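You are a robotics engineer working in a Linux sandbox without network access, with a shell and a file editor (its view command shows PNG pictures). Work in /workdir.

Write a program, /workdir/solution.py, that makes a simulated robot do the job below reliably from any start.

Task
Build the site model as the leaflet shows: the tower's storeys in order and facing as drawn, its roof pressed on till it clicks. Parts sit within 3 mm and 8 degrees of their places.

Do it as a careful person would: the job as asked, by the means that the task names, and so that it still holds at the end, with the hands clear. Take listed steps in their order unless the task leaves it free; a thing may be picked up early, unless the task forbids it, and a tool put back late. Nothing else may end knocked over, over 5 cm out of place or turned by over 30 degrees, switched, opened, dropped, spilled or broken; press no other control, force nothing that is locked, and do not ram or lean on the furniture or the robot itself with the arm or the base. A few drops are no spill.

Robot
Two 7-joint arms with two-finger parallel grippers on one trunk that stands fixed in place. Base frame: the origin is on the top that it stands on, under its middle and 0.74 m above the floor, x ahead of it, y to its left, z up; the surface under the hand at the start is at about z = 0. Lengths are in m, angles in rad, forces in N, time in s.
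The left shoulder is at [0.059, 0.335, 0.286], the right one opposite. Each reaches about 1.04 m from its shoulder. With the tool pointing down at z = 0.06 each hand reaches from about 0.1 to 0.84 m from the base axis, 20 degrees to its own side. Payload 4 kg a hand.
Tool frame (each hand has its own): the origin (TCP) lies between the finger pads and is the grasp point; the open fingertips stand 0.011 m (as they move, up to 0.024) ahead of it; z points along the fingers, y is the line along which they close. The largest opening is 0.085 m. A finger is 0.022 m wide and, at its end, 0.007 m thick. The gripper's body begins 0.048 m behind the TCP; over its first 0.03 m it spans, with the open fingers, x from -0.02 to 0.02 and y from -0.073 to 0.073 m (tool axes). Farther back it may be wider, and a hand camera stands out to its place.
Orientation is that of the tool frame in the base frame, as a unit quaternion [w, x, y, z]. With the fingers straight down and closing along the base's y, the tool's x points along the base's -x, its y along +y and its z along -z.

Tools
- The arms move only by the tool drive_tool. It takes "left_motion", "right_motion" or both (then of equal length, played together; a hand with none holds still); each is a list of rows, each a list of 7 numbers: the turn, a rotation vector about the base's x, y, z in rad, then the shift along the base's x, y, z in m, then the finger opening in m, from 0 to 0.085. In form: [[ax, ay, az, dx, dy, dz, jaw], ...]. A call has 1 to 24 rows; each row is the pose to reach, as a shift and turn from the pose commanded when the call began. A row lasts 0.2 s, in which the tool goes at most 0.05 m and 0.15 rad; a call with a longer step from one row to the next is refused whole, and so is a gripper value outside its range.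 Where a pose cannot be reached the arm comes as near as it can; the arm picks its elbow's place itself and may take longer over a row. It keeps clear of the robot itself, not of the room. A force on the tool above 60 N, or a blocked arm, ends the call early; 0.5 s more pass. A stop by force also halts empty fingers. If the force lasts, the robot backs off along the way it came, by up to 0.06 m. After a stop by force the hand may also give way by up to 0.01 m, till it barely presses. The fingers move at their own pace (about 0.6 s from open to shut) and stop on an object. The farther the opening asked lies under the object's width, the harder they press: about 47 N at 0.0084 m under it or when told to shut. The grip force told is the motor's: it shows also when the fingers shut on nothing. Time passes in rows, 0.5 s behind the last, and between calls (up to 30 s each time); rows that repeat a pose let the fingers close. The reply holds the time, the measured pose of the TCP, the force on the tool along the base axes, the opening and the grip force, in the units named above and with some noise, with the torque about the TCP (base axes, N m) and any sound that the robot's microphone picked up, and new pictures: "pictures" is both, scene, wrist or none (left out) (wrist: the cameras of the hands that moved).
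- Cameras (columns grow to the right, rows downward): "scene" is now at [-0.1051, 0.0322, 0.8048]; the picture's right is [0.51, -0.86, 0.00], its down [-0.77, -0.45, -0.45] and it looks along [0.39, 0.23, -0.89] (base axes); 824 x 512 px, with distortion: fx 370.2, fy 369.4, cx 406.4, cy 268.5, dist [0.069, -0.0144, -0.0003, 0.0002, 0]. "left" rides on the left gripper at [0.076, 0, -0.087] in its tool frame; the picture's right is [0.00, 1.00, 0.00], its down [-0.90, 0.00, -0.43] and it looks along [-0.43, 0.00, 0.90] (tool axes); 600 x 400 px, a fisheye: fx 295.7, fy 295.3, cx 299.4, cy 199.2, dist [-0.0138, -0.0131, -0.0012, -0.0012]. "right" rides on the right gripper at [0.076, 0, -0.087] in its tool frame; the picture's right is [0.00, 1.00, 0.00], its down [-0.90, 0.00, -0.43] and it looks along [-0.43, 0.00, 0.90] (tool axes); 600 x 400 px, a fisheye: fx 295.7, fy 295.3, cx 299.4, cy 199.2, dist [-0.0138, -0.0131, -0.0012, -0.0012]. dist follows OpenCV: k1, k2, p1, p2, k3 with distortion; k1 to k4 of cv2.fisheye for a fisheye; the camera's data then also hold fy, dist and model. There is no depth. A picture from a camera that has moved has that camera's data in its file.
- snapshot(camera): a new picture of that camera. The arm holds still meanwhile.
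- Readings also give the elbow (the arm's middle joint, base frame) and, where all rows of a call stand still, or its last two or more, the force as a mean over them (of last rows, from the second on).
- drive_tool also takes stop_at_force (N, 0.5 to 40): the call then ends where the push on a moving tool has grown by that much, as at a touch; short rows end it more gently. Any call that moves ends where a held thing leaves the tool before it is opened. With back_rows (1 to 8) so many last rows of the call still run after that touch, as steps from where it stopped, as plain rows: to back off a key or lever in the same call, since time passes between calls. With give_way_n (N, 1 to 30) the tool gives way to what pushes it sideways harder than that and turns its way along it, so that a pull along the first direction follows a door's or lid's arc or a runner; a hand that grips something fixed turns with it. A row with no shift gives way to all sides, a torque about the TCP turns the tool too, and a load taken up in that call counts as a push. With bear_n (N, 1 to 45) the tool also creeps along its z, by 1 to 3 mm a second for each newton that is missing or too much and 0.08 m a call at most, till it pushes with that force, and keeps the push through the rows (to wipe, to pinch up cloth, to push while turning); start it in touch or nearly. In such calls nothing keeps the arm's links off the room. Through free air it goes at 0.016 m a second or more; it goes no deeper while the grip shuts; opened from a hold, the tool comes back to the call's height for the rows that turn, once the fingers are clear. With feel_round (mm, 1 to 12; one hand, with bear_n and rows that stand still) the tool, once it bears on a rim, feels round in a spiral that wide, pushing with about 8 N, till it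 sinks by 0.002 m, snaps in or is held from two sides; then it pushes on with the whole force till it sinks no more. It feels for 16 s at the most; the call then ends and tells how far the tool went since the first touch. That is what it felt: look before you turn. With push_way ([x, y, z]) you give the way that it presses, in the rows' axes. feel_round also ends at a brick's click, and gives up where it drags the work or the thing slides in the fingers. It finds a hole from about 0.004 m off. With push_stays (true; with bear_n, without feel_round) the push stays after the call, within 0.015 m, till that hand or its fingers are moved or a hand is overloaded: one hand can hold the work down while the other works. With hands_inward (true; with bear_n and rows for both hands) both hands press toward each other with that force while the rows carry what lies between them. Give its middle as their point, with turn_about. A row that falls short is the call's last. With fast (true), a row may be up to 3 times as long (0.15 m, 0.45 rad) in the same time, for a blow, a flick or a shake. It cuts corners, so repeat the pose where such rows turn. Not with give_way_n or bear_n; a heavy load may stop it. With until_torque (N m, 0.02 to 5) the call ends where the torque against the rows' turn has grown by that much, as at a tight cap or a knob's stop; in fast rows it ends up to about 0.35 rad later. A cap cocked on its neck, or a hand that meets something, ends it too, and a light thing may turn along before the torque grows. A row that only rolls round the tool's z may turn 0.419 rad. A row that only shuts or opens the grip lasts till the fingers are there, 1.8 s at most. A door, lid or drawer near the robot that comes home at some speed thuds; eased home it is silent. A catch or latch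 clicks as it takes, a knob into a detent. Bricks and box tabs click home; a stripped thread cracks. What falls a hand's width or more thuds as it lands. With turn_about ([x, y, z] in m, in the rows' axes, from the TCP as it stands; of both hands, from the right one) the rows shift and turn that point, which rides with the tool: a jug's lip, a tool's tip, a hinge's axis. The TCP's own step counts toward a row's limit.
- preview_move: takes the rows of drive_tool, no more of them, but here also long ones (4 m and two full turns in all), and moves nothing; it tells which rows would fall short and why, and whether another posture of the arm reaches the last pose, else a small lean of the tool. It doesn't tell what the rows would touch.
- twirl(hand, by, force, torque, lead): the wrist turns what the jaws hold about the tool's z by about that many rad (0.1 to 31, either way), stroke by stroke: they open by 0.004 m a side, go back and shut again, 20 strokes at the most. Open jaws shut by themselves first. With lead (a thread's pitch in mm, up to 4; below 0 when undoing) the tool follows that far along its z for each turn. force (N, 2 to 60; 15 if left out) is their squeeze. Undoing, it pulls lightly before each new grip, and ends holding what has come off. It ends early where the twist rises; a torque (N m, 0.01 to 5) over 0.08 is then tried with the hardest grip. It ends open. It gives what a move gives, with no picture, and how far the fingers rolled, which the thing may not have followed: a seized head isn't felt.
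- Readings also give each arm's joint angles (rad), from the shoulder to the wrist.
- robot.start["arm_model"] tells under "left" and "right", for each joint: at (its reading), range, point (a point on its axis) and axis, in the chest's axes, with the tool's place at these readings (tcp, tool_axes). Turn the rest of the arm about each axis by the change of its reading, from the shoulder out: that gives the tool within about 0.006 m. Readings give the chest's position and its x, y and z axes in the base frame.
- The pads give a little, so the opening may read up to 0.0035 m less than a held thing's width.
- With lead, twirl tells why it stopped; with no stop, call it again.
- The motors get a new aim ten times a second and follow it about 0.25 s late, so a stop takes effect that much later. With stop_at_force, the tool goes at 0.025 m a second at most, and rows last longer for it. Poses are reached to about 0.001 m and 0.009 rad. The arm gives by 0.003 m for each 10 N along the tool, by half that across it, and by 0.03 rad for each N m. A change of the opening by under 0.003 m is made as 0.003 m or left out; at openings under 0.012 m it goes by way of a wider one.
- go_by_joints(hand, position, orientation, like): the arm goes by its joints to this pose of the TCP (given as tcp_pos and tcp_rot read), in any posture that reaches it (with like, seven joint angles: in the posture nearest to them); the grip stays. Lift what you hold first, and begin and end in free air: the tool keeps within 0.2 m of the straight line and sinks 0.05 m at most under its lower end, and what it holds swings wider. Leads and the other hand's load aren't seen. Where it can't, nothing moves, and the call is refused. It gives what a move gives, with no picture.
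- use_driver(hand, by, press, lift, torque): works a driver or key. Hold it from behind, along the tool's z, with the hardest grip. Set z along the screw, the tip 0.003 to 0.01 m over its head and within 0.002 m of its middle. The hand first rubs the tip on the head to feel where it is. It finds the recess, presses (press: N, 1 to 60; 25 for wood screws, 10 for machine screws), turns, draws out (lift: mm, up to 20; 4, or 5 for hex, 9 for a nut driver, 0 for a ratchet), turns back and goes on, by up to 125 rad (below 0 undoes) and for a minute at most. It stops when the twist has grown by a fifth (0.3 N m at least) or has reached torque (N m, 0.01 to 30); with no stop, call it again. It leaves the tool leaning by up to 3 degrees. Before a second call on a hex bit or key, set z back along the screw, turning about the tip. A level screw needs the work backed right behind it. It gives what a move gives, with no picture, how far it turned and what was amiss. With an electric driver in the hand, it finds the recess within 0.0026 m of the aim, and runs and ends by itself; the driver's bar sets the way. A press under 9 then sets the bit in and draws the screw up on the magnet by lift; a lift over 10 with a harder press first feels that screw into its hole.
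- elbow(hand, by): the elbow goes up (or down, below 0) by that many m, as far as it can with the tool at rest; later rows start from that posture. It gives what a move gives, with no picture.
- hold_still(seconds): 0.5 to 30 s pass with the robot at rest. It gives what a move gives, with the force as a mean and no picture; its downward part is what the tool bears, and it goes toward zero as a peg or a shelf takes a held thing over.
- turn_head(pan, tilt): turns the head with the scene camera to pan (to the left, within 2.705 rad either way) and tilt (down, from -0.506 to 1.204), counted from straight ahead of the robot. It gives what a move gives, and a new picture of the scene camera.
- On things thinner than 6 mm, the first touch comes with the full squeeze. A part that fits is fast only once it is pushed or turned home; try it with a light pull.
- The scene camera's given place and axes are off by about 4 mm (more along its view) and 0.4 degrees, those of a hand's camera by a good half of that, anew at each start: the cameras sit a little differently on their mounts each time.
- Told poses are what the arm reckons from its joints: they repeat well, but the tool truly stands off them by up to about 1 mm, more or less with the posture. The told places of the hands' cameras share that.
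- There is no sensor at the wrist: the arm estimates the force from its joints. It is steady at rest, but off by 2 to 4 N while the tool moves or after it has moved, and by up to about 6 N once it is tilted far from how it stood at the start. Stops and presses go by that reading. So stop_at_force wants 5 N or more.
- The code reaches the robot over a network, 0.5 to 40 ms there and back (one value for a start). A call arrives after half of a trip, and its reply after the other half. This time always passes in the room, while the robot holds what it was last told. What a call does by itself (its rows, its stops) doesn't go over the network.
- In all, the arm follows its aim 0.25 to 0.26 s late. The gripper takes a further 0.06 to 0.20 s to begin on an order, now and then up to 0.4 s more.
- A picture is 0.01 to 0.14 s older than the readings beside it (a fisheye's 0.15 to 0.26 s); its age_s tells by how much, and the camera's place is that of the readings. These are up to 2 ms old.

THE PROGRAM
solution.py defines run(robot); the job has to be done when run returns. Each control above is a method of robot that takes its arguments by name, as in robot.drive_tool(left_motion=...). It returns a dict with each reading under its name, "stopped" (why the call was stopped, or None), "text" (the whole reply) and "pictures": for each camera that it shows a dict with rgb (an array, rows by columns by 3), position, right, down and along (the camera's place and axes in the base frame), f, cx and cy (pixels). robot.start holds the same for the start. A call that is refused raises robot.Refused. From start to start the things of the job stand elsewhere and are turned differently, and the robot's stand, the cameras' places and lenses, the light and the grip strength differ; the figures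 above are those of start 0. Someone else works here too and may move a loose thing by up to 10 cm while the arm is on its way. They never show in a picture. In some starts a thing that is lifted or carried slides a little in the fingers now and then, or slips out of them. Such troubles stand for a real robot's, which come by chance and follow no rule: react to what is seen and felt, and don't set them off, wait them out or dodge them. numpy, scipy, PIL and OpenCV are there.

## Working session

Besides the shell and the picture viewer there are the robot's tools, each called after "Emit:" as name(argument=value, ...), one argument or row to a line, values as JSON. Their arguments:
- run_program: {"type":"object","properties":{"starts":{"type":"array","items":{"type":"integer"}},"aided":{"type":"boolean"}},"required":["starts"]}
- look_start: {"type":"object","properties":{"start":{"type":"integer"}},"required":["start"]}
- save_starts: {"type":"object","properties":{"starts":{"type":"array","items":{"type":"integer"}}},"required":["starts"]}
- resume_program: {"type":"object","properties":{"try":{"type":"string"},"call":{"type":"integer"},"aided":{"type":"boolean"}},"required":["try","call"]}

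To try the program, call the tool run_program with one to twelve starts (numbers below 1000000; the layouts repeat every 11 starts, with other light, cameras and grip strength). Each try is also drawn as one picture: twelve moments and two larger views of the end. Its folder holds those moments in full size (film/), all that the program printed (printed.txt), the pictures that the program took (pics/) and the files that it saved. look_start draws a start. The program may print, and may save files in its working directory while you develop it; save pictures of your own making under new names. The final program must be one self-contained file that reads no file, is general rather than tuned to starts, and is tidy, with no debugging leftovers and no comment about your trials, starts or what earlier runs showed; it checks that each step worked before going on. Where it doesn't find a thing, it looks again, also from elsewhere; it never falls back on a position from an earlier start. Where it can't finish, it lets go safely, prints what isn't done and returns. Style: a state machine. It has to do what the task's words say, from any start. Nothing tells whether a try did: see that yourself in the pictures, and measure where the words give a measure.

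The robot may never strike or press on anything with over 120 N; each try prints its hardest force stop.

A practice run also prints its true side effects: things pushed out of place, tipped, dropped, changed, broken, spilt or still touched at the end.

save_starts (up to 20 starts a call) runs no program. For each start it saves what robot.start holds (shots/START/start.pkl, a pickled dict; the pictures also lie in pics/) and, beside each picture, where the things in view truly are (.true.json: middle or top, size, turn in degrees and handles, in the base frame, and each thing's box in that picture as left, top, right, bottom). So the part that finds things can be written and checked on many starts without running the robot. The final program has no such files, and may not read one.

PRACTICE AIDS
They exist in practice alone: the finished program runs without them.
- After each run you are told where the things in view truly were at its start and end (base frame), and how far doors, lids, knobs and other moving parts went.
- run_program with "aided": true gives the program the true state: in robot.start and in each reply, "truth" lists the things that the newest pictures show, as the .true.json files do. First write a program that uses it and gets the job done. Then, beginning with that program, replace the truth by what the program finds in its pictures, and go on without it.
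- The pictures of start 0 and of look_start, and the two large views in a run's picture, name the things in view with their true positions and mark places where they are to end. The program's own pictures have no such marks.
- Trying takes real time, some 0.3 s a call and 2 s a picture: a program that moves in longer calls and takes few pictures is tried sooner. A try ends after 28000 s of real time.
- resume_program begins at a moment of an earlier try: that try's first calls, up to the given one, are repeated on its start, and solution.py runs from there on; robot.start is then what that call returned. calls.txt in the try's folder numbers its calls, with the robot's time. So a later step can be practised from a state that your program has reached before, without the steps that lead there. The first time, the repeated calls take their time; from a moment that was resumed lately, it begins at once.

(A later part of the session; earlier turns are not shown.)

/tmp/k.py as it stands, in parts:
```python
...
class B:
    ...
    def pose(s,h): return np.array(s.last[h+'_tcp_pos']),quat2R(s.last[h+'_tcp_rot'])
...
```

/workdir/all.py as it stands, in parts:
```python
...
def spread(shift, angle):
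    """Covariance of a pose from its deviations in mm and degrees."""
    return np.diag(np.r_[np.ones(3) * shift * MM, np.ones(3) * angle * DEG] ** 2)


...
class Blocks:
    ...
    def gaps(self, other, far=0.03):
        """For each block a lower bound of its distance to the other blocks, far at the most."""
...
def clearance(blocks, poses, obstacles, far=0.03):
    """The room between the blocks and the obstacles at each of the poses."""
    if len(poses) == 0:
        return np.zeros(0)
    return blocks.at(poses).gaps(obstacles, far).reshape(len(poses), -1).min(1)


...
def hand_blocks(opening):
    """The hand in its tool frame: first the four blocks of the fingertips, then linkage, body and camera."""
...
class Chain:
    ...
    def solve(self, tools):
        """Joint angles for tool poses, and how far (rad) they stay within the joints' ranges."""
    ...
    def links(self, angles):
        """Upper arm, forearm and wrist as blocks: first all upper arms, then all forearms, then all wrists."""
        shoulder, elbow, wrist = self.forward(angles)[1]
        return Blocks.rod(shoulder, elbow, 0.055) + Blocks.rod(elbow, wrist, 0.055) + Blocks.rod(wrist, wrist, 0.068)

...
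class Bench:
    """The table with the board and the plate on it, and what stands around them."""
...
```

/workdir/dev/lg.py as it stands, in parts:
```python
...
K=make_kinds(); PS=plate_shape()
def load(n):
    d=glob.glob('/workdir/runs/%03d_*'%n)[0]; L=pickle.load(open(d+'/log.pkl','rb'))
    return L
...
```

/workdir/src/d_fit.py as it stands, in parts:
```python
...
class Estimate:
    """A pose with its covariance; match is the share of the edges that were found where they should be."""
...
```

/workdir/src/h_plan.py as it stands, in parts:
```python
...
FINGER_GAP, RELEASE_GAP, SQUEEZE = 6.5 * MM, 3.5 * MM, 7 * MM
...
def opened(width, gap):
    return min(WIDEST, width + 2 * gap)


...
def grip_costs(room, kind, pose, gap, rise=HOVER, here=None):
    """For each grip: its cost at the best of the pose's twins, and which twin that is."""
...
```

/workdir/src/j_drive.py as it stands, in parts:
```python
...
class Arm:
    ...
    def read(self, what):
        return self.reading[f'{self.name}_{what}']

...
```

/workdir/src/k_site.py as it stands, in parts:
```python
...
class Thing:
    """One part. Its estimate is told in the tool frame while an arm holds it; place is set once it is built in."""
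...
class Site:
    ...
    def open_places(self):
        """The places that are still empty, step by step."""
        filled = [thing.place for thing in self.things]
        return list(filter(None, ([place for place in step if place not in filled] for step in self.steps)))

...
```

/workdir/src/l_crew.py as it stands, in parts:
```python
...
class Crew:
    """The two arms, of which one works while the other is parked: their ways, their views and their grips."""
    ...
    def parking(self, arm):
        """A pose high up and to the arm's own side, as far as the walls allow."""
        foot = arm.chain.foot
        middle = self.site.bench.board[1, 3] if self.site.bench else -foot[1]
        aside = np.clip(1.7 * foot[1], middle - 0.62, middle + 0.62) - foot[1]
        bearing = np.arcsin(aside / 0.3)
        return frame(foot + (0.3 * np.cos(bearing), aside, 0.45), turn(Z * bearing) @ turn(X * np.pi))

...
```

Emit:
run_program(
  starts=[1,2,3],
  aided=true,
)

```text
start 1: the program ran to its end; ended at 516 s after 292 calls; force stops 0; side effects: none; picture: runs/014_start1/film.png
truly, at the start (base frame, m): orange storey block middle [0.446, 0.342, 0.019], turned 109.0 degrees; white storey block middle [0.191, 0.508, 0.018], turned -79.0 degrees; teal storey block middle [0.07, 0.437, 0.011], turned -29.0 degrees; white storey block middle [0.369, 0.511, 0.019], turned 45.0 degrees; blue storey block middle [0.273, 0.623, 0.019], turned 136.0 degrees; market hall middle [0.471, 0.235, 0.023], turned -12.0 degrees; planetarium dome middle [0.42, -0.044, 0.026], turned -154.0 degrees; foot bridge middle [0.457, 0.11, 0.015], turned -37.0 degrees; model tree middle [0.236, 0.034, 0.032], turned -139.0 degrees; model tree middle [0.115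, 0.259, 0.024], turned 105.0 degrees; model tree middle [0.153, 0.178, 0.024], turned 4.0 degrees; tower roof middle [0.436, 0.639, 0.023], turned 133.0 degrees; site model leaflet middle [0.622, 0.075, 0.133], turned -90.0 degrees; control board leaflet middle [0.622, 0.525, 0.133], turned -90.0 degrees; site plate middle [0.286, 0.3, 0.077], turned -90.0 degrees; model kit board middle [0.323, 0.3, 0.009], turned -90.0 degrees
truly, at the end (base frame, m): orange storey block middle [0.308, 0.357, 0.04], turned 90.0 degrees; white storey block middle [0.308, 0.346, 0.062], turned -90.0 degrees; teal storey block middle [0.308, 0.369, 0.084], turned 90.0 degrees; white storey block middle [0.308, 0.346, 0.106], turned -90.0 degrees; blue storey block middle [0.308, 0.368, 0.128], turned 90.0 degrees; market hall middle [0.332, 0.234, 0.048], turned 90.0 degrees; planetarium dome middle [0.242, 0.215, 0.05], turned 60.0 degrees; foot bridge middle [0.241, 0.296, 0.048], turned 90.0 degrees; model tree middle [0.23, 0.4, 0.053], turned 100.0 degrees; model tree middle [0.23, 0.357, 0.053], turned 64.0 degrees; model tree middle [0.281, 0.26, 0.053], turned 41.0 degrees; tower roof middle [0.308, 0.357, 0.157], turned -90.0 degrees
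: [-0.88  0.9  47.29 -0.24  0.08 -0.18]  inhand [-0.2   0.12 -0.53 -0.27 -0.33  0.33] m0.92
    #91 aligning: [ 0.55 -0.59 33.02 -0.28  0.14 -0.1 ]  inhand [-0.13 -0.15 -0.26 -0.34 -0.23  0.32] m0.93
    #92 aligning: [-0.22  0.19 31.93  0.4  -0.04 -0.06]  inhand [-0.18  0.18 -0.42 -0.36 -0.21  0.28] m0.94
    #92 probe: [-0.02  0.09 17.33 -0.3  -0.04 -0.13] F [-0.1, 0.8, 1.0] False
    #92 down: [ 0.18  0.39  0.03 -0.29 -0.04 -0.02] F [0.3, -0.1, 2.2] True
    #93 seated: [ 0.18  0.39  0.03 -0.29 -0.04 -0.02] F [0.3, -0.1, 2.2] seen [ 0.72  0.23  0.27 -0.34  0.1  -0.16] m0.90/0.89
    #94 in place blue: True off [0.19 0.22 0.19 0.12 0.61 0.1 ] m0.95 s192
[468.7] choose (cpu 0.3) >>> red left cost 4.0 w30 tilt -7 direct at [436. 640.  23.] up 0.95
[468.7] reach (cpu 0.9) m0.97 c0.87 q [-0.8  0.8 -0.1  1.4  0.   1.2 -1.6]
    #96 confirm True [-0.09 -0.2  -0.39  0.45  0.74 -0.04] m1.00 c0.88
[474.1] grip (cpu 0.2) opening 30.0 force 25
[481.0] carry_over (cpu 0.1)  q [-1.5  0.5 -1.6  2.2  0.5  1.   1.2]
    #97 aligning: [-2.22  0.12 23.68 -0.55 -0.36  0.29]  inhand [-0.01  0.66  2.08 -0.01  0.26 -0.02] m0.83
    #98 aligning: [-0.11  0.01 10.81 -0.15 -0.01 -0.27]  inhand [-0.12  0.75  2.03 -0.06  0.35  0.06] m0.85
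    #98 probe: [-0.21 -0.29  2.01  0.17  0.35  0.36] F [0.1, 1.3, 1.4] True
    #99 seated: [-0.21 -0.29  2.01  0.17  0.35  0.36] F [0.1, 1.3, 1.4] seen [-0.38 -0.2   1.96 -0.3   0.35  0.32] m0.84/0.91
    #100 in place red: True off [-0.09  0.48  0.73 -0.79 -0.33 -0.49] m0.99 s56
[496.5] choose (cpu 0.0) 
    #101 on roof: [-0.02  0.21  0.35 -0.24  0.03  0.25] F [0.0, -0.3, 2.5] None
      ~ heard: snap
    #101 pressed: [ 1.28 -0.29 -1.25  0.19 -0.43 -0.01] F [-3.6, 1.8, 18.1] None
    #102 in place red: True off [ 0.09 -0.12  0.31 -0.14  0.28 -0.21] m0.88 s49
[496.5] press (cpu 0.8) 
[508.6] choose (cpu 0.0) 
    #103 in place yellow: True off [ 0.6   0.18  0.44  0.19 -0.88  0.3 ] m0.88 s39
    #103 in place pink: True off [ 0.08 -0.81  0.1   0.05 -0.18  0.14] m0.78 s50
    #103 in place green: True off [-0.08 -0.26 -0.17  0.23  0.03  0.  ] m0.84 s12
    #103 in place green: True off [-0.46  0.35  0.13 -0.1  -0.32  0.01] m0.81 s13
    #103 in place green: True off [-0.14 -0.51 -0.19  0.52 -0.09 -0.  ] m0.92 s14
    #103 in place red: True off [-0.61 -0.03 -0.04 -0.12 -0.1   0.08] m0.90 s41
    #103 in place purple: True off [ 0.05  0.49  0.44 -0.22  0.04  0.11] m0.65 s31
[508.6] inspect (cpu 3.0) 
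The model is built.
[510.4] finish (cpu 0.0)

start 2: the program ran to its end; ended at 134 s after 76 calls; force stops 0; side effects: none; picture: runs/014_start2/film.png
truly, at the start (base frame, m): orange storey block middle [0.329, -0.168, 0.019], turned -90.0 degrees; white storey block middle [0.23, -0.145, 0.019], turned -47.0 degrees; teal storey block middle [0.01, -0.168, 0.011], turned 127.0 degrees; white storey block middle [0.406, -0.159, 0.017], turned 71.0 degrees; blue storey block middle [0.374, -0.035, 0.019], turned -90.0 degrees; market hall middle [0.376, -0.316, 0.027], turned 3.0 degrees; planetarium dome middle [0.356, -0.636, 0.029], turned -162.0 degrees; foot bridge middle [0.387, -0.392, 0.017], turned 28.0 degrees; model tree middle [0.062, -0.494, 0.024], turned 102.0 degrees; model tree middle [0.17, -0.589, 0.032], turned 141.0 degrees; model tree middle [-0.02, -0.429, 0.024], turned 134.0 degrees; tower roof middle [0.183, -0.002, 0.021], turned -94.0 degrees; site model leaflet middle [0.559, -0.599, 0.133], turned -86.0 degrees; control board leaflet middle [0.572, -0.125, 0.133], turned -90.0 degrees; model kit board middle [0.273, -0.35, 0.009], turned -90.0 degrees; site plate middle [0.236, -0.35, 0.077], turned -90.0 degrees
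truly, at the end (base frame, m): orange storey block middle [0.329, -0.168, 0.019], turned -90.0 degrees; white storey block middle [0.23, -0.145, 0.019], turned -47.0 degrees; teal storey block middle [0.01, -0.168, 0.011], turned 127.0 degrees; white storey block middle [0.406, -0.159, 0.017], turned 71.0 degrees; blue storey block middle [0.374, -0.035, 0.019], turned -90.0 degrees; market hall middle [0.282, -0.416, 0.048], turned -90.0 degrees; planetarium dome middle [0.192, -0.435, 0.05], turned -150.0 degrees; foot bridge middle [0.387, -0.392, 0.017], turned 28.0 degrees; model tree middle [0.062, -0.494, 0.024], turned 102.0 degrees; model tree middle [0.17, -0.589, 0.032], turned 141.0 degrees; model tree middle [-0.02, -0.429, 0.024], turned 134.0 degrees; tower roof middle [0.183, -0.002, 0.021], turned -94.0 degrees; drop off tray middle [0.458, 0.27, 0.03], turned -90.0 degrees
60.7] carry_over (cpu 0.1)  q [-0.   0.4  0.4  2.3 -0.1  0.7  0.4]
    #10 aligning: [-0.86 -1.49 22.07  0.31 -0.41  0.82]  inhand [-0.82 -0.02  0.07  0.14  0.39 -0.23] m0.97
    #11 aligning: [ 0.12  0.01 10.29 -0.11 -0.17  0.07]  inhand [-0.38  0.23  0.09 -0.13  0.47 -0.38] m0.97
    #11 probe: [ 0.82 -0.49  0.49 -0.21 -0.4   0.2 ] F [-0.7, 0.3, 1.6] True
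    #12 seated: [ 0.82 -0.49  0.49 -0.21 -0.4   0.2 ] F [-0.7, 0.3, 1.6] seen [ 1.21 -0.27  0.28 -0.06 -0.82 -0.07] m0.81/0.82
    #13 in place yellow: True off [ 1.31 -0.2   0.15  0.12 -0.21 -0.06] m0.84 s105
[ 72.6] choose (cpu 1.2) >>> purple right cost 3.5 w50 tilt 22 direct at [ 356. -635.   31.] up 1.00
[ 72.6] reach (cpu 0.4) m0.90 c0.82 q [-0.5  0.9  0.5  1.4 -0.3  1.3  0.3]
    #15 confirm True [ 0.29 -0.04  0.45  0.11  0.05 -0.18] m0.73 c0.63
[ 76.5] grip (cpu 0.3) opening 49.3 force 27
[ 83.3] carry_over (cpu 0.1)  q [-0.2  0.5  0.5  2.4 -0.2  0.8  0.4]
    #16 aligning: [-3.17 -0.61 22.74  0.11 -0.27 -1.  ]  inhand [-0.62  0.41  0.6   0.46 -0.02  0.42] m0.80
    #17 aligning: [ 0.97 -0.04  9.66 -0.1   0.19 -0.12]  inhand [-0.63  0.04  0.63  0.45 -0.07  0.5 ] m0.82
    #18 aligning: [-0.11 -0.37  8.89 -0.03 -0.19  0.14]  inhand [-0.77  0.05  0.55  0.45 -0.03  0.52] m0.81
    #18 probe: [-0.51 -0.47  0.49 -0.03 -0.19  0.14] F [-0.6, 1.1, 4.6] True
    #19 seated: [-0.51 -0.47  0.49 -0.03 -0.19  0.14] F [-0.6, 1.1, 4.6] seen [-0.3  -0.55  0.17 -0.31 -0.31  0.09] m0.71/0.89
    #20 in place purple: True off [-0.7  -0.2   0.37  0.14  0.13  0.12] m0.67 s66
[ 96.2] choose (cpu 0.7) >>> pink right cost 13.9 w18 tilt 0 STAGE [ 0.28 -0.06  0.01] at [ 387. -392.   17.] up 1.00
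[ 96.2] reach (cpu 1.0) m0.87 c0.99 q [-0.1  0.4  0.1  2.2 -0.1  0.5  0.8]
choose: there is no way to take the bridge
[100.8] recover (cpu 0.4) lacking []
choose: there is no way to take the bridge
[105.3] recover (cpu 0.4) lacking []
choose: there is no way to take the bridge
[109.7] recover (cpu 0.4) lacking []
choose: there is no way to take the bridge
[113.7] recover (cpu 0.4) lacking []
choose: there is no way to take the bridge
[117.5] recover (cpu 0.4) lacking []
choose: there is no way to take the bridge
[121.3] recover (cpu 0.3) lacking []
choose: there is no way to take the bridge
[125.2] recover (cpu 0.3) lacking []
choose: there is no way to take the bridge
[128.9] give_up (cpu 0.0) 
Not done: bridge, tree, tree, tree, orange storey, white storey, teal storey, white storey, blue storey, roof
[128.9] finish (cpu 0.1)

start 3: the program ran to its end; ended at 629 s after 327 calls; force stops 0; side effects: none; picture: runs/014_start3/film.png
truly, at the start (base frame, m): orange storey block middle [0.466, -0.235, 0.016], turned 94.0 degrees; white storey block middle [0.247, -0.12, 0.019], turned 61.0 degrees; teal storey block middle [0.073, -0.155, 0.011], turned 89.0 degrees; white storey block middle [0.477, -0.317, 0.011], turned 78.0 degrees; blue storey block middle [0.202, 0.038, 0.017], turned 79.0 degrees; market hall middle [0.459, -0.421, 0.025], turned -139.0 degrees; planetarium dome middle [0.182, -0.639, 0.025], turned -158.0 degrees; foot bridge middle [0.349, -0.497, 0.017], turned -74.0 degrees; model tree middle [0.074, -0.407, 0.024], turned 118.0 degrees; model tree middle [0.118, -0.218, 0.024], turned 131.0 degrees; model tree middle [0.248, -0.474, 0.032], turned 157.0 degrees; tower roof middle [0.421, -0.018, 0.025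], turned -120.0 degrees; control board leaflet middle [0.622, -0.075, 0.133], turned -90.0 degrees; site model leaflet middle [0.624, -0.519, 0.133], turned -90.0 degrees; site plate middle [0.286, -0.3, 0.077], turned -90.0 degrees; model kit board middle [0.323, -0.3, 0.009], turned -90.0 degrees
truly, at the end (base frame, m): orange storey block middle [0.308, -0.243, 0.04], turned -90.0 degrees; white storey block middle [0.308, -0.254, 0.062], turned -90.0 degrees; teal storey block middle [0.308, -0.233, 0.084], turned 90.0 degrees; white storey block middle [0.308, -0.255, 0.106], turned -90.0 degrees; blue storey block middle [0.308, -0.233, 0.128], turned 90.0 degrees; market hall middle [0.332, -0.366, 0.048], turned 90.0 degrees; planetarium dome middle [0.242, -0.385, 0.05], turned 150.0 degrees; foot bridge middle [0.241, -0.304, 0.048], turned 90.0 degrees; model tree middle [0.231, -0.2, 0.053], turned -120.0 degrees; model tree middle [0.282, -0.34, 0.053], turned 19.0 degrees; model tree middle [0.23, -0.242, 0.053], turned -83.0 degrees; tower roof middle [0.308, -0.243, 0.157], turned 90.0 degrees
] m0.91
    #96 aligning: [ 1.   -0.28 32.93  0.01  0.39 -0.26]  inhand [-0.69  0.32 -0.12  0.01 -0.41 -0.3 ] m0.90
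    #97 aligning: [-0.35 -0.07 32.25  0.08 -0.29  0.22]  inhand [-0.64  0.52 -0.16  0.13 -0.37 -0.21] m0.92
    #97 probe: [ 1.05  0.03 17.55 -0.04 -0.06  0.24] F [2.9, -0.2, 1.7] False
    #97 down: [ 1.15 -0.27 -0.45  0.25  0.18 -0.26] F [2.7, -1.1, 3.4] True
    #98 seated: [ 1.15 -0.27 -0.45  0.25  0.18 -0.26] F [2.7, -1.1, 3.4] seen [ 0.48 -0.18  0.    0.06  0.13 -0.02] m0.87/0.90
    #99 in place blue: True off [-0.14 -0.38  0.04 -0.12  0.13  0.33] m0.97 s195
[580.4] choose (cpu 0.3) >>> red left cost 3.5 w30 tilt 0 direct at [421. -19.  26.] up 1.00
[580.4] reach (cpu 0.6) m0.97 c0.87 q [ 0.6  0.7 -0.3  1.6  0.2  0.8 -2. ]
    #101 confirm True [ 0.23  0.3  -0.03 -0.61  0.75 -0.24] m0.90 c0.82
[584.8] grip (cpu 0.3) opening 29.9 force 23
[592.2] carry_over (cpu 0.2)  q [ 0.9  1.  -0.8  0.9  0.7  1.5  0.1]
    #102 aligning: [-0.01 -1.29 25.34 -0.07  0.22 -0.29]  inhand [ 0.59 -0.08  0.5   0.03  0.18  0.11] m0.87
    #103 aligning: [ 0.28  0.26 11.33 -0.26 -0.2   0.32]  inhand [0.45 0.06 0.76 0.03 0.13 0.09] m0.90
    #103 probe: [ 0.08  0.16  0.93 -0.01 -0.12 -0.01] F [1.9, -0.2, 2.4] True
    #104 seated: [ 0.08  0.16  0.93 -0.01 -0.12 -0.01] F [1.9, -0.2, 2.4] seen [ 0.09  0.09  1.14  0.11  0.08 -0.02] m0.92/0.89
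    #105 in place red: True off [ 0.4  -0.07  1.09 -0.37 -0.21 -0.36] m0.96 s56
[606.9] choose (cpu 0.0) 
    #106 on roof: [ 0.58 -0.16  0.38  0.08 -0.24 -0.11] F [2.0, -1.0, 0.8] None
    #106 pressed: [ 0.48 -0.26 -0.02 -0.08 -0.4  -0.11] F [0.7, 4.4, 17.8] None
      ~ heard: snap
    #106 pressed: [ 0.58  0.14 -1.12 -0.24 -0.4  -0.11] F [0.2, 6.5, 27.7] None
    #107 in place red: True off [ 0.35 -0.03  0.19 -0.31 -0.2  -0.15] m0.93 s47
[606.9] press (cpu 0.8) 
[619.9] choose (cpu 0.0) 
    #108 in place yellow: True off [ 0.97 -0.25 -0.88 -1.15 -1.99  0.24] m0.93 s38
    #108 in place purple: True off [-0.51  0.6  -0.08 -0.18  0.17 -0.  ] m0.65 s26
    #108 in place pink: True off [-0.37  0.18  0.08  0.01  1.08 -0.33] m0.73 s39
    #108 in place green: True off [-0.14  0.22 -0.07  0.   -0.06  0.  ] m0.82 s12
    #108 in place green: True off [ 0.32  0.29 -0.03 -0.12  0.3  -0.  ] m0.79 s11
    #108 in place green: True off [ 0.54  0.24 -0.21 -0.66  0.48 -0.  ] m0.61 s9
    #108 in place red: True off [-0.08  0.1   0.14 -0.1  -0.19 -0.16] m0.93 s34
[619.9] inspect (cpu 2.8) 
The model is built.
[622.0] finish (cpu 0.0)
```

```bash
cd /workdir && cat > dev/brief.sh <<'E'
#!/bin/sh
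# brief.sh rundir: only the notable lines
grep -E "SLID|blocked|felt|False off|confirm False|~|^[a-zA-Z]|STAGE|recover|search|put_aside|Traceback|Error" $1/printed.txt | cut -c1-${2:-190}
E
for r in runs/014_start1 runs/014_start3; do echo $r; sh dev/brief.sh $r; done; head -16 runs/014_start2/printed.txt | cut -c1-200; grep -h confirm runs/014*/printed.txt | awk '{print $(NF-1),$NF}' | tr '\n' ';'; cat src/g_arm.py
```

```text
runs/014_start1
      ~ stopped in row 13 (left hand): the held thing left the tool; the commanded pose is now the measured one
carry_over: the part slipped out of the fingers
[ 90.8] recover (cpu 0.6) lacking []
    #46 blocked: [0.46 0.31 7.32 0.16 0.31 0.12] F [1.0, 0.5, 1.7] seen [ 0.2  -0.04  7.95 -0.39  0.69 -0.12] m0.51/0.90
    #48 blocked: [ 0.5   0.65  7.66 -0.09  0.09 -0.09] F [0.8, 0.9, 1.4] seen [ 0.44  0.01  7.89 -0.59  0.46 -0.43] m0.47/0.90
      ~ the right tool went since the first touch: [-0.001, 0.0007, 0.0]
    #48 felt: [-0.3   1.45  7.36  0.29 -0.03  0.65] F [0.5, -2.5, 7.5] None
    #49 blocked: [-0.3   1.45  7.36  0.29 -0.03  0.65] F [0.5, -2.5, 7.5] seen [-0.37  0.78  7.58 -0.06 -0.21  0.39] m0.50/0.90
    #52 blocked: [ 0.42 -0.03  7.35 -0.02  0.09 -0.11] F [0.2, -0.7, -0.3] seen [ 0.39  0.33  7.78 -0.32  0.21 -0.41] m0.43/0.89
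      ~ the right tool went since the first touch: [-0.0039, -0.0003, -0.0091] / stopped in row 1 (right hand): it sank and bears again, or is held from two sides; the commanded pose is now 
    #52 felt: [-3.28  0.17 -1.45 -0.22  0.67  0.05] F [0.3, -0.6, 0.9] None
      ~ heard: snap
The model is built.
runs/014_start3
[108.2] choose (cpu 0.9) >>> pink right cost 8.7 w18 tilt 0 STAGE [ 0.31 -0.01  0.01] at [ 348. -498.   18.] up 1.00
    #36 confirm False [-0.03  0.13  0.64 -0.08  0.03 -0.25] m0.47 c0.19
grip: the part is not between the fingers
[199.0] recover (cpu 1.1) lacking []
    #45 confirm False [ 0.13 -0.18 -0.54 -0.01  0.17  0.68] m0.61 c0.05
grip: the part is not between the fingers
[265.1] recover (cpu 0.4) lacking []
    #48 confirm False [-0.34  0.27  0.64  0.52  0.74  0.42] m0.58 c0.20
grip: the part is not between the fingers
[289.7] recover (cpu 0.4) lacking []
    #55 blocked: [ 0.36  0.12  7.84 -0.04 -0.25 -0.05] F [1.6, 0.0, -1.5] seen [ 0.35  0.14  7.83 -0.   -0.39 -0.28] m0.52/0.92
    #57 blocked: [ 0.27  0.2   7.61 -0.03 -0.13 -0.14] F [1.5, 0.3, -1.0] seen [ 0.6  -0.14  7.82  0.27 -0.13 -0.68] m0.47/0.90
      ~ the right tool went since the first touch: [-0.0009, -0.0011, -0.0091] / stopped in row 1 (right hand): it sank and bears again, or is held from two sides; the commanded pose is now 
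    #57 felt: [-0.83 -1.   -1.49 -0.51 -0.25  0.51] F [2.0, -0.5, -0.7] None
      ~ heard: snap
The model is built.
[  0.0] find_bench (cpu 0.5) 
[  0.0] survey (cpu 17.5) mount [ 0.81 -0.31 -4.49 -0.26  0.28  0.06] feet [0.45 0.45 0.45 0.46 0.45 0.47 0.47 0.47 0.45 0.45 0.45]
    yellow [ 375. -315.   28.] yaw -176 tilt 0 m0.91 c0.97
    purple [ 356. -635.   31.] yaw 17 tilt 0 m0.74 c0.84
    pink [ 387. -392.   17.] yaw 28 tilt 0 m0.76 c0.84
    green [ 170. -588.   34.] yaw 0 tilt 0 m0.69 c0.71
    green [  61. -494.   26.] yaw 10 tilt 0 m0.86 c0.42
    green [ -22. -428.   24.] yaw 0 tilt 0 m0.86 c0.40
    orange [ 327. -168.   21.] yaw 89 tilt 0 m0.74 c1.00
    teal [   9. -169.   13.] yaw 126 tilt 0 m0.71 c0.51
    blue [373. -35.  20.] yaw -90 tilt 1 m0.83 c0.69
    red [181.  -3.  23.] yaw 86 tilt 15 m0.90 c0.71
    white [ 405. -158.   19.] yaw 71 tilt 13 m0.84 c0.88
    white [ 229. -145.   21.] yaw -46 tilt 0 m0.80 c0.91
[ 35.3] choose (cpu 0.6) >>> yellow right cost 2.7 w58 tilt 15 direct at [ 375. -315.   28.] up 1.00
[ 35.3] reach (cpu 0.9) m0.98 c0.97 q [0.3 0.4 0.  2.2 0.4 0.6 1. ]
m0.81 c0.68;m0.92 c0.85;m0.58 c0.64;m0.91 c0.89;m0.80 c0.72;m0.68 c0.48;m0.75 c0.58;m0.87 c0.94;m0.91 c1.17;m0.82 c0.52;m0.98 c1.11;m0.94 c0.95;m1.00 c0.88;m0.97 c1.02;m0.73 c0.63;m0.97 c0.96;m0.80 c0.71;m0.99 c0.94;m0.99 c0.78;m0.47 c0.19;m0.88 c0.68;m0.61 c0.05;m0.58 c0.20;m0.44 c0.37;m0.49 c0.36;m0.97 c1.00;m0.84 c0.84;m0.97 c0.81;m0.72 c0.96;m0.92 c0.81;m0.90 c0.82;

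# ------------------------------------------------------------------ the arm

class Chain:
    """The joints of one arm. All postures planned here keep the third joint at zero, elbow up."""

    LOW = np.array([-2.6, -0.7, -0.1, 0.35, -2.2, 0.15, -2.85])
    HIGH = np.array([2.6, 1.6, 0.1, 2.46, 2.2, 1.95, 2.85])

    def __init__(self, model, chest):
        axes, points = np.array(model['axis'], float), np.array(model['point']) + chest
        tool = frame(np.array(model['tcp']) + chest, Rotation.from_matrix(np.array(model['tool_axes']).T).as_matrix())
        for joint in reversed(range(7)):
            undo = self._about(points[joint], unit(axes[joint]) * -model['at'][joint])
            points[joint:], axes[joint:], tool = carry(undo, points[joint:]), axes[joint:] @ undo[:3, :3].T, undo @ tool
        self.points, self.axes, self.tool = points, unit(axes), tool
        self.foot = points[0] * (1, 1, 0)

    @staticmethod
    def _about(point, vector):
        axes = turn(vector)
        return frame(point - axes @ point, axes)

    def forward(self, angles):
        """Tool poses, and the places of shoulder, elbow and wrist, for rows of joint angles."""
        pose, places = np.eye(4), []
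        for joint, (point, axis) in enumerate(zip(self.points, self.axes)):
            pose = pose @ self._about(point, angles[:, joint, None] * axis)
            if joint % 2:
                places.append(carry(pose, point))
        return pose @ self.tool, places

    def solve(self, tools):
        """Joint angles for tool poses, and how far (rad) they stay within the joints' ranges."""
        shoulder, elbow, wrist = self.points[[1, 3, 5]]
        upper, fore = elbow[2] - shoulder[2], wrist[2] - elbow[2]
        goal = carry(tools @ inverse(self.tool), wrist) - (*self.foot[:2], shoulder[2])
        out, aside = np.hypot(goal[:, 0], goal[:, 1]) + 1e-9, wrist[1] - self.foot[1]
        swing = np.arctan2(goal[:, 1], goal[:, 0]) - np.arcsin(np.clip(aside / out, -1, 1))
        bend = np.arccos(np.clip((out ** 2 + goal[:, 2] ** 2 - upper ** 2 - fore ** 2) / (2 * upper * fore), -1, 1))
        lean = np.arctan2(out, goal[:, 2]) - np.arctan2(fore * np.sin(bend), upper + fore * np.cos(bend))
        forearm = turn(swing[:, None] * Z) @ turn((lean + bend)[:, None] * Y)
        rest = np.swapaxes(forearm, 1, 2) @ tools[:, :3, :3] @ self.tool[:3, :3].T
        angles = np.c_[swing, lean, 0 * lean, bend, np.arctan2(rest[:, 1, 2], rest[:, 0, 2]),
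                       np.arccos(np.clip(rest[:, 2, 2], -1, 1)), np.arctan2(rest[:, 2, 1], -rest[:, 2, 0])]
        angles[:, ::2] *= np.sign(self.axes[::2, 2])
        return angles, np.delete(np.minimum(angles - self.LOW, self.HIGH - angles), 2, 1).min(1)

    def links(self, angles):
        """Upper arm, forearm and wrist as blocks: first all upper arms, then all forearms, then all wrists."""
        shoulder, elbow, wrist = self.forward(angles)[1]
        return Blocks.rod(shoulder, elbow, 0.055) + Blocks.rod(elbow, wrist, 0.055) + Blocks.rod(wrist, wrist, 0.068)

    def pedestal(self):
        shoulder = self.foot + Z * self.points[1, 2]
        return Blocks.rod(self.foot - 0.1 * Z, shoulder, 0.055) + Blocks.rod(shoulder, shoulder, 0.085)


def head_blocks():
    """The mast that bears the head."""
    return (Blocks.rod(-0.1 * Z, 0.035 * Z, 0.06) + Blocks.of((-115, 78), (-36, 36), (82, 118), 10)
            + Blocks.rod(0.1 * Z, np.array([-0.13, 0, 0.85]), 0.032))


class Room:
    """What one arm has to keep clear of: small things that it works among, and large ones that it only passes.

    The large ones are known less well, so the gaps to them count half. Shunned are tool poses that gave trouble.
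    """

    def __init__(self, chain, small, large, shunned):
        self.chain, self.small, self.large, self.shunned = chain, small + chain.pedestal(), large, shunned

    def around(self, angles, tools, hand, least):
        """The room around arm and hand in each posture; it is not worked out in full where it is under least."""
        room = self.chain.links(angles).gaps(self.large, 0.04).reshape(3, -1).min(0) / 2
        for blocks, obstacles, share in ((hand[:2], self.small, 1), (hand, self.large, 0.5), (hand[2:], self.small, 1)):
            live = room > least
            room[live] = np.minimum(room[live], share * clearance(blocks, tools[live], obstacles, 0.02 / share))
        return room

    def check(self, tools, hand, least=0.0):
        """For each tool pose: joint angles, their slack within the ranges, and the room around arm and hand."""
        angles, slack = self.chain.solve(tools)
        room, live = np.full(len(tools), -1.0), slack > 0
        if live.any():
            room[live] = self.around(angles[live], tools[live], hand, least)
        return angles, slack, room

    def route(self, now, start, goal, hand, headroom):
        """Legs of tool poses from start to goal that keep over the headroom except at the ends; or None."""
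        ends = np.array([start, goal])
        angles = self.chain.solve(ends)[0]
        angles[0, 6] += 2 * np.pi * np.round((now[6] - angles[0, 6]) / (2 * np.pi))
        end_room, end_low = self.around(angles, ends, hand, -1), lowest(hand, ends)

        def passable(postures):
            tools = self.chain.forward(postures)[0]
            away = tools[:, None, :3, 3] - ends[:, :3, 3]
            level = np.minimum(headroom, (end_low + 2 * np.linalg.norm(away[..., :2], axis=2)).min(1) - 3 * MM)
            needed = np.minimum(margin, (end_room + 0.15 * np.linalg.norm(away, axis=2)).min(1) - 1.5 * MM)
            return (lowest(hand, tools) > level).all() and (self.around(postures, tools, hand, needed) > needed).all()

        def joined(a, b):
            return passable(sweep(a, b, 0.12)) and passable(sweep(a, b, 0.02))

        for margin in (0.018, 0.012, 0.007):
            way = connect(*angles, self.waypoints(angles, ends), joined)
            if way:
                legs = [self.chain.forward(sweep(a, b, 0.03)[1:])[0] for a, b in zip(way, way[1:])]
                legs[-1][-1] = goal
                return legs
        return None

    def waypoints(self, angles, ends):
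        """Postures to try between two ends: first straight above them, then scattered more and more."""
        random, count = np.random.default_rng(0), 150
        levels = ends[:, 2, 3].min() + np.arange(0.02, 0.2, 0.02)
        above = [shifted(end, Z * (level - end[2, 3])) for level in levels for end in ends if level > end[2, 3]]
        share = np.clip(random.uniform(-0.6, 1.6, (count, 1)), 0, 1)
        between = self.chain.forward(angles[0] + share * (angles[1] - angles[0]))[0]
        scatter = random.normal((0, 0, 0.8, 0, 0, 0), 1, (count, 6)) * np.linspace(0.02, 0.1, count)[:, None]
        scattered = frame(between[:, :3, 3] + scatter[:, :3], turn(3 * scatter[:, 3:]) @ between[:, :3, :3])
        postures, slack = self.chain.solve(np.concatenate([above, scattered]))
        return postures[slack > 0]


def connect(start, goal, waypoints, joined):
    """Grow a tree from each end until a waypoint joins both; give the way with its needless corners left out."""
    if joined(start, goal):
        return [start, goal]
    trees = [[start]], [[goal]]
    for point in waypoints:
        branches = [min(tree, key=lambda branch: np.linalg.norm(branch[-1] - point)) for tree in trees]
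        reached = [joined(branch[-1], point) for branch in branches]
        if all(reached):
            corners, way = branches[0][1:] + [point] + branches[1][::-1], [start]
            while corners:
                k = next(k for k in reversed(range(len(corners))) if k == 0 or joined(way[-1], corners[k]))
                way, corners = way + [corners[k]], corners[k + 1:]
            return way
        if any(reached):
            k = reached.index(True)
            trees[k].append(branches[k] + [point])
    return None


def sweep(start, goal, step):
    """Postures on the straight way between two, both included."""
    return np.linspace(start, goal, int(np.linalg.norm(goal - start) / step) + 2)


def line(start, goal, step=0.015):
    """Poses on the straight way from start to goal, both included."""
    change = difference(goal, start)
    share = np.linspace(0, 1, int(max(np.linalg.norm(change[:3]) / step, np.linalg.norm(change[3:]) / 0.06)) + 2)[:, None]
    return frame(start[:3, 3] + share * change[:3], turn(share * change[3:]) @ start[:3, :3])
```

View /workdir/runs/014_start2/film.png

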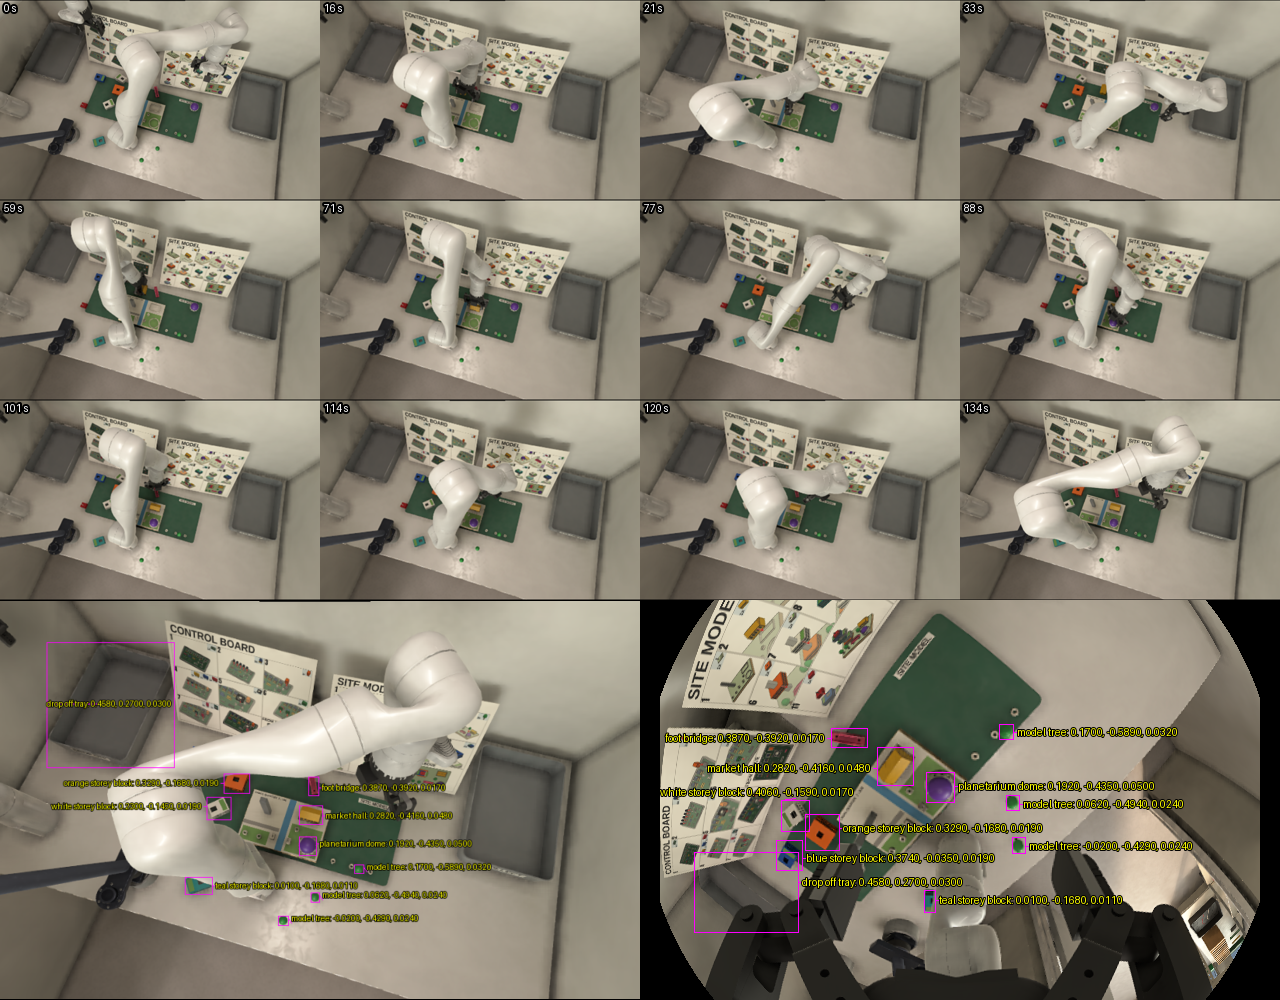

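```bash
cd /workdir && cat dev/off.py | head -70; cat dev/offall.sh; python - <<'E'
import pickle
s=pickle.load(open('shots/2/start.pkl','rb'))
m=s['arm_model']['right']; print(m['range'])
import numpy as np
print(np.round(m['point'],3))
E
```

```text
# offline planner harness: perception replaced by the truth, robot by kinematics
exec(open('/workdir/dev/dv.py').read())
class Fake:
    class Refused(Exception): pass
    def __init__(s,start):
        s.start=start; s.r={k:v for k,v in start.items() if k!='pictures'}; s.r['stopped']=None; s.r['text']=''; s.calls=0; s.B=None
    def drive_tool(s,**k):
        s.calls+=1; s.r=dict(s.r)
        for a in s.B.crew.arms:
            rows=k.get(a.name+'_motion')
            if not rows: continue
            rows=np.array(rows); assert 1<=len(rows)<=24,len(rows)
            here=frame(s.r[a.name+'_tcp_pos'],qR(s.r[a.name+'_tcp_rot'])); last=here
            for r in rows:
                p=nudged(here,np.r_[r[3:6],r[:3]]); d=difference(p,last); last=p
                assert np.linalg.norm(d[:3])<=0.05 and np.linalg.norm(d[3:])<=0.15,d
            s.r[a.name+'_tcp_pos']=list(last[:3,3]); s.r[a.name+'_tcp_rot']=list(np.roll(Rotation.from_matrix(last[:3,:3]).as_quat(),1))
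            s.r[a.name+'_joint angles']=list(a.chain.solve(last[None])[0][0])
            w=rows[-1,6]; m=s.B.move
            hold=m is not None and m.arm is a and w<m.width-3e-3
            s.r[a.name+'_opening']=m.width if hold else w; s.r[a.name+'_grip_force']=27 if hold else 0
            s.r['time']+=0.2*len(rows)+0.5
        return s.r
    def go_by_joints(s,**k): return s.r
def _hunt(self,views):
    if self.things: return
    for t in self.T:
        if t['name'] in NAME:
            e=Estimate(tpose(t),spread(1,1),1,100); e.colour=1
            self.things.append(Thing(self.kinds[NAME[t['name']]],e))
Site.hunt=_hunt; Site.review=lambda *a: None; Site.sight=lambda *a: True; Site.in_place=lambda *a: True
Site.sight_plate=lambda self,*a: self.bench.plate
Site.sight_held=lambda self,t,v: t.estimate.moved(t.holder.tool)
class V0:
    def remount(s,m): pass
Arm.look=lambda self: V0()
def calibrate(v,f): return np.eye(4),f[0].pose
Bench.measure=lambda *a: None
class OB(Builder):
    def find_bench(self):
        p=[t for t in self.site.T if t['name']=='site plate'][0]
        self.site.bench=Bench(Estimate(levelled(tpose(p),PLATE_TOP),spread(.5,.1)))
        self.site.bench.feet[:]=self.foot-self.site.bench.board[0,3]
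        return self.survey
    def insert(self):
        self.arm.go(self.seat); self.clicked=True; return self.release
    def set_down(self):
        self.arm.go(self.target(self.move.thing.estimate.pose)); self.move.thing.regrips+=1; return self.release
    def choose(self):
        r=Builder.choose(self); m=self.move
        if r==self.reach and self.verbose:
            print('%s:%s %.1f w%d t%d%s |'%(m.kind.colour[:3],m.arm.name[0].upper(),m.cost,m.width*1e3,np.arccos(-m.grip[2,2])/DEG*-np.sign(m.grip[2,0]),'' if m.place else ' STAGE'),end=' ')
        return r
def make(s):
    st=pickle.load(open(f'/workdir/shots/{s}/start.pkl','rb'))
    R=Fake(st); B=OB(R); R.B=B; B.site.kinds=KINDS
    T={}
    for s2 in range(s%11,32,11):
        for t in layout(s2):
            if s2==s or not any(u['name']==t['name'] and np.linalg.norm(np.subtract(u['centre'],t['centre']))<0.02 for u in T.values()): T[(t['name'],tuple(t['centre']))]=t
    T2=[]
    for t in T.values():
        if not any(u['name']==t['name'] and np.linalg.norm(np.subtract(u['centre'],t['centre']))<0.02 for u in T2): T2.append(t)
    B.site.T=T2
    lf=[t for t in T2 if 'leaflet' in t['name']]
    B.foot=lf[0]['centre'][0]-0.0965 if lf else 0.49
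    return B
KINDS=make_kinds()
def go(s,verbose=True):
    B=make(s); B.verbose=verbose; t0=time.time(); B.run()
cd /workdir; export OMP_NUM_THREADS=1 OPENBLAS_NUM_THREADS=1
(python3 dev/off.py 0 1 2 3 4 5 > /tmp/a.txt 2>&1 &  python3 dev/off.py 6 7 8 9 10 > /tmp/b.txt 2>&1; wait); cat /tmp/a.txt /tmp/b.txt | cut -c1-600
[[-3.05433, 3.05433], [-2.19911, 2.19911], [-3.05433, 3.05433], [0.03491, 2.53073], [-3.05433, 3.05433], [-2.04204, 2.04204], [-3.05433, 3.05433]]
[[ 0.06  -0.33  -0.128]
 [ 0.058 -0.335  0.   ]
 [ 0.134 -0.371  0.193]
 [ 0.216 -0.396  0.385]
 [ 0.362 -0.539  0.346]
 [ 0.435 -0.614  0.326]
 [ 0.435 -0.614  0.158]]
```

```bash
cd /workdir && cat >> dev/lg.py <<'E'
def load(n,s=None):
    d=glob.glob('/workdir/runs/%03d_start%s'%(n,'*' if s is None else s))[0]; return pickle.load(open(d+'/log.pkl','rb'))
def crew_at(e,s):
    st=pickle.load(open(f'/workdir/shots/{s%11}/start.pkl','rb'))
    class R: start=st
    C=Crew(R); S=C.site; S.kinds=K
    S.bench=Bench(Estimate(e['plate'],spread(.5,.1))); S.bench.board=e['board']; S.bench.feet=e['feet']
    places=[p for st_ in S.steps for p in st_]
    for n,p,pl,h,c,cov in e['things']:
        t=Thing(K[n],Estimate(p,cov)); t.name=n; t.cur=c
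        if pl: t.place=min((q for q in places if q.kind==n),key=lambda q:np.linalg.norm((e['plate']@q.pose-p)[:3,3]))
        S.things.append(t)
    def put(a,T):
        a.reading=dict(a.reading); a.reading[a.name+'_tcp_pos']=T[:3,3]; a.reading[a.name+'_tcp_rot']=np.roll(Rotation.from_matrix(T[:3,:3]).as_quat(),1); a.reading[a.name+'_joint angles']=a.chain.solve(T[None])[0][0]
    for a in C.arms:
        a.calibrated=True
        if a.name==e['arm']: put(a,e['tool']); C.arm=a
        else: put(a,C.parking(a))
    return C
E
cat > /tmp/a.py <<'E'
exec(open('/workdir/dev/lg.py').read())
L=load(14,2); e=L[-1]; C=crew_at(e,2); S=C.site
th=[t for t in S.things if t.name=='bridge'][0]; kind=th.kind; place=S.open_places()[0][0]
print(e['plate'][:3,3])
for arm in C.arms:
    room=C.room(arm,th); G,W,_=kind.grips
    pk,_=grip_costs(room,kind,th.estimate.pose,FINGER_GAP); pt,_=grip_costs(room,kind,e['plate']@place.pose,RELEASE_GAP)
    print(arm.name,'pick',np.isfinite(pk).sum(),pk.min(),'put',np.isfinite(pt).sum(),pt.min())
    for w in np.unique(W):
        for tw in kind.twins:
            T=e['plate']@place.pose@tw@G[W==w]; T=T[-T[:,2,2]>0.5]
            shut=hand_blocks(w); hand=shut[:1]+shut[2:3]+hand_blocks(opened(w,RELEASE_GAP))
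            ang,sl=arm.chain.solve(T); ok=sl>0
            if not ok.any(): print('  ',w,'no ik',sl.max()); continue
            T=T[ok]; ang=ang[ok]
            a=arm.chain.links(ang).gaps(room.large,0.1).reshape(3,-1).min(0); b=clearance(hand,T,room.large,0.1); c=clearance(hand,T,room.small[:-2],0.1); d=clearance(hand,T,room.small[-2:],0.1)
            m=np.minimum.reduce([a/2,b/2,c,d])
            for k in np.argsort(-m)[:3]: print('  ',w,'tilt',(T[k,:3,2]).round(2),'x',T[k,:3,0].round(1),'links %.1f large %.1f small %.1f ped %.1f slack %.2f'%(a[k]*1e3,b[k]*1e3,c[k]*1e3,d[k]*1e3,sl[ok][k]))
E
python /tmp/a.py
```

```text
[ 0.23 -0.35  0.03]
left pick 0 inf put 60 1.617398556593443
   0.018000000000000002 tilt [ 0.   -0.38 -0.92] x [ 0.  -0.9  0.4] links 21.1 large 7.2 small 3.9 ped 100.0 slack 0.35
   0.018000000000000002 tilt [ 0.   -0.38 -0.92] x [-0.   0.9 -0.4] links 20.8 large 7.2 small 3.9 ped 100.0 slack 0.07
   0.018000000000000002 tilt [ 0.   -0.38 -0.92] x [-0.   0.9 -0.4] links 16.9 large 7.2 small 3.7 ped 100.0 slack 0.06
   0.018000000000000002 tilt [ 0.   -0.38 -0.92] x [ 0.  -0.9  0.4] links 21.1 large 7.2 small 3.9 ped 100.0 slack 0.35
   0.018000000000000002 tilt [ 0.   -0.38 -0.92] x [-0.   0.9 -0.4] links 20.8 large 7.2 small 3.9 ped 100.0 slack 0.07
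   0.018000000000000002 tilt [ 0.   -0.38 -0.92] x [-0.   0.9 -0.4] links 16.9 large 7.2 small 3.7 ped 100.0 slack 0.06
   0.07 tilt [-0.13 -0.   -0.99] x [ 1.   0.  -0.1] links 28.6 large 27.1 small 4.0 ped 100.0 slack 0.21
   0.07 tilt [-0.26 -0.   -0.97] x [ 1.   0.  -0.3] links 28.3 large 42.5 small 3.9 ped 100.0 slack 0.10
   0.07 tilt [-0.26 -0.   -0.97] x [ 1.   0.  -0.3] links 28.3 large 46.0 small 3.9 ped 100.0 slack 0.08
   0.07 tilt [-0.13 -0.   -0.99] x [ 1.   0.  -0.1] links 28.6 large 27.1 small 4.0 ped 100.0 slack 0.21
   0.07 tilt [-0.26 -0.   -0.97] x [ 1.   0.  -0.3] links 28.3 large 42.5 small 3.9 ped 100.0 slack 0.10
   0.07 tilt [-0.26 -0.   -0.97] x [ 1.   0.  -0.3] links 28.3 large 46.0 small 3.9 ped 100.0 slack 0.08
right pick 0 inf put 34 2.0779298679233946
   0.018000000000000002 tilt [-0.    0.71 -0.71] x [ 0.  -0.7 -0.7] links 100.0 large 100.0 small 9.7 ped 37.9 slack 0.06
   0.018000000000000002 tilt [-0.    0.71 -0.71] x [ 0.  -0.7 -0.7] links 100.0 large 100.0 small 7.3 ped 37.9 slack 0.06
   0.018000000000000002 tilt [-0.    0.71 -0.71] x [ 0.  -0.7 -0.7] links 100.0 large 100.0 small 6.7 ped 33.1 slack 0.03
   0.018000000000000002 tilt [-0.    0.71 -0.71] x [ 0.  -0.7 -0.7] links 100.0 large 100.0 small 9.7 ped 37.9 slack 0.06
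   0.018000000000000002 tilt [-0.    0.71 -0.71] x [ 0.  -0.7 -0.7] links 100.0 large 100.0 small 7.3 ped 37.9 slack 0.06
   0.018000000000000002 tilt [-0.    0.71 -0.71] x [ 0.  -0.7 -0.7] links 100.0 large 100.0 small 6.7 ped 33.1 slack 0.03
   0.07 tilt [-0.5  -0.   -0.87] x [ 0.9  0.  -0.5] links 100.0 large 100.0 small 2.5 ped 56.2 slack 0.07
   0.07 tilt [-0.5  -0.   -0.87] x [ 0.9  0.  -0.5] links 100.0 large 100.0 small 1.1 ped 56.2 slack 0.07
   0.07 tilt [-0.5  -0.   -0.87] x [ 0.9  0.  -0.5] links 100.0 large 100.0 small -0.3 ped 56.2 slack 0.06
   0.07 tilt [-0.5  -0.   -0.87] x [ 0.9  0.  -0.5] links 100.0 large 100.0 small 2.5 ped 56.2 slack 0.07
   0.07 tilt [-0.5  -0.   -0.87] x [ 0.9  0.  -0.5] links 100.0 large 100.0 small 1.1 ped 56.2 slack 0.07
   0.07 tilt [-0.5  -0.   -0.87] x [ 0.9  0.  -0.5] links 100.0 large 100.0 small -0.3 ped 56.2 slack 0.06
```

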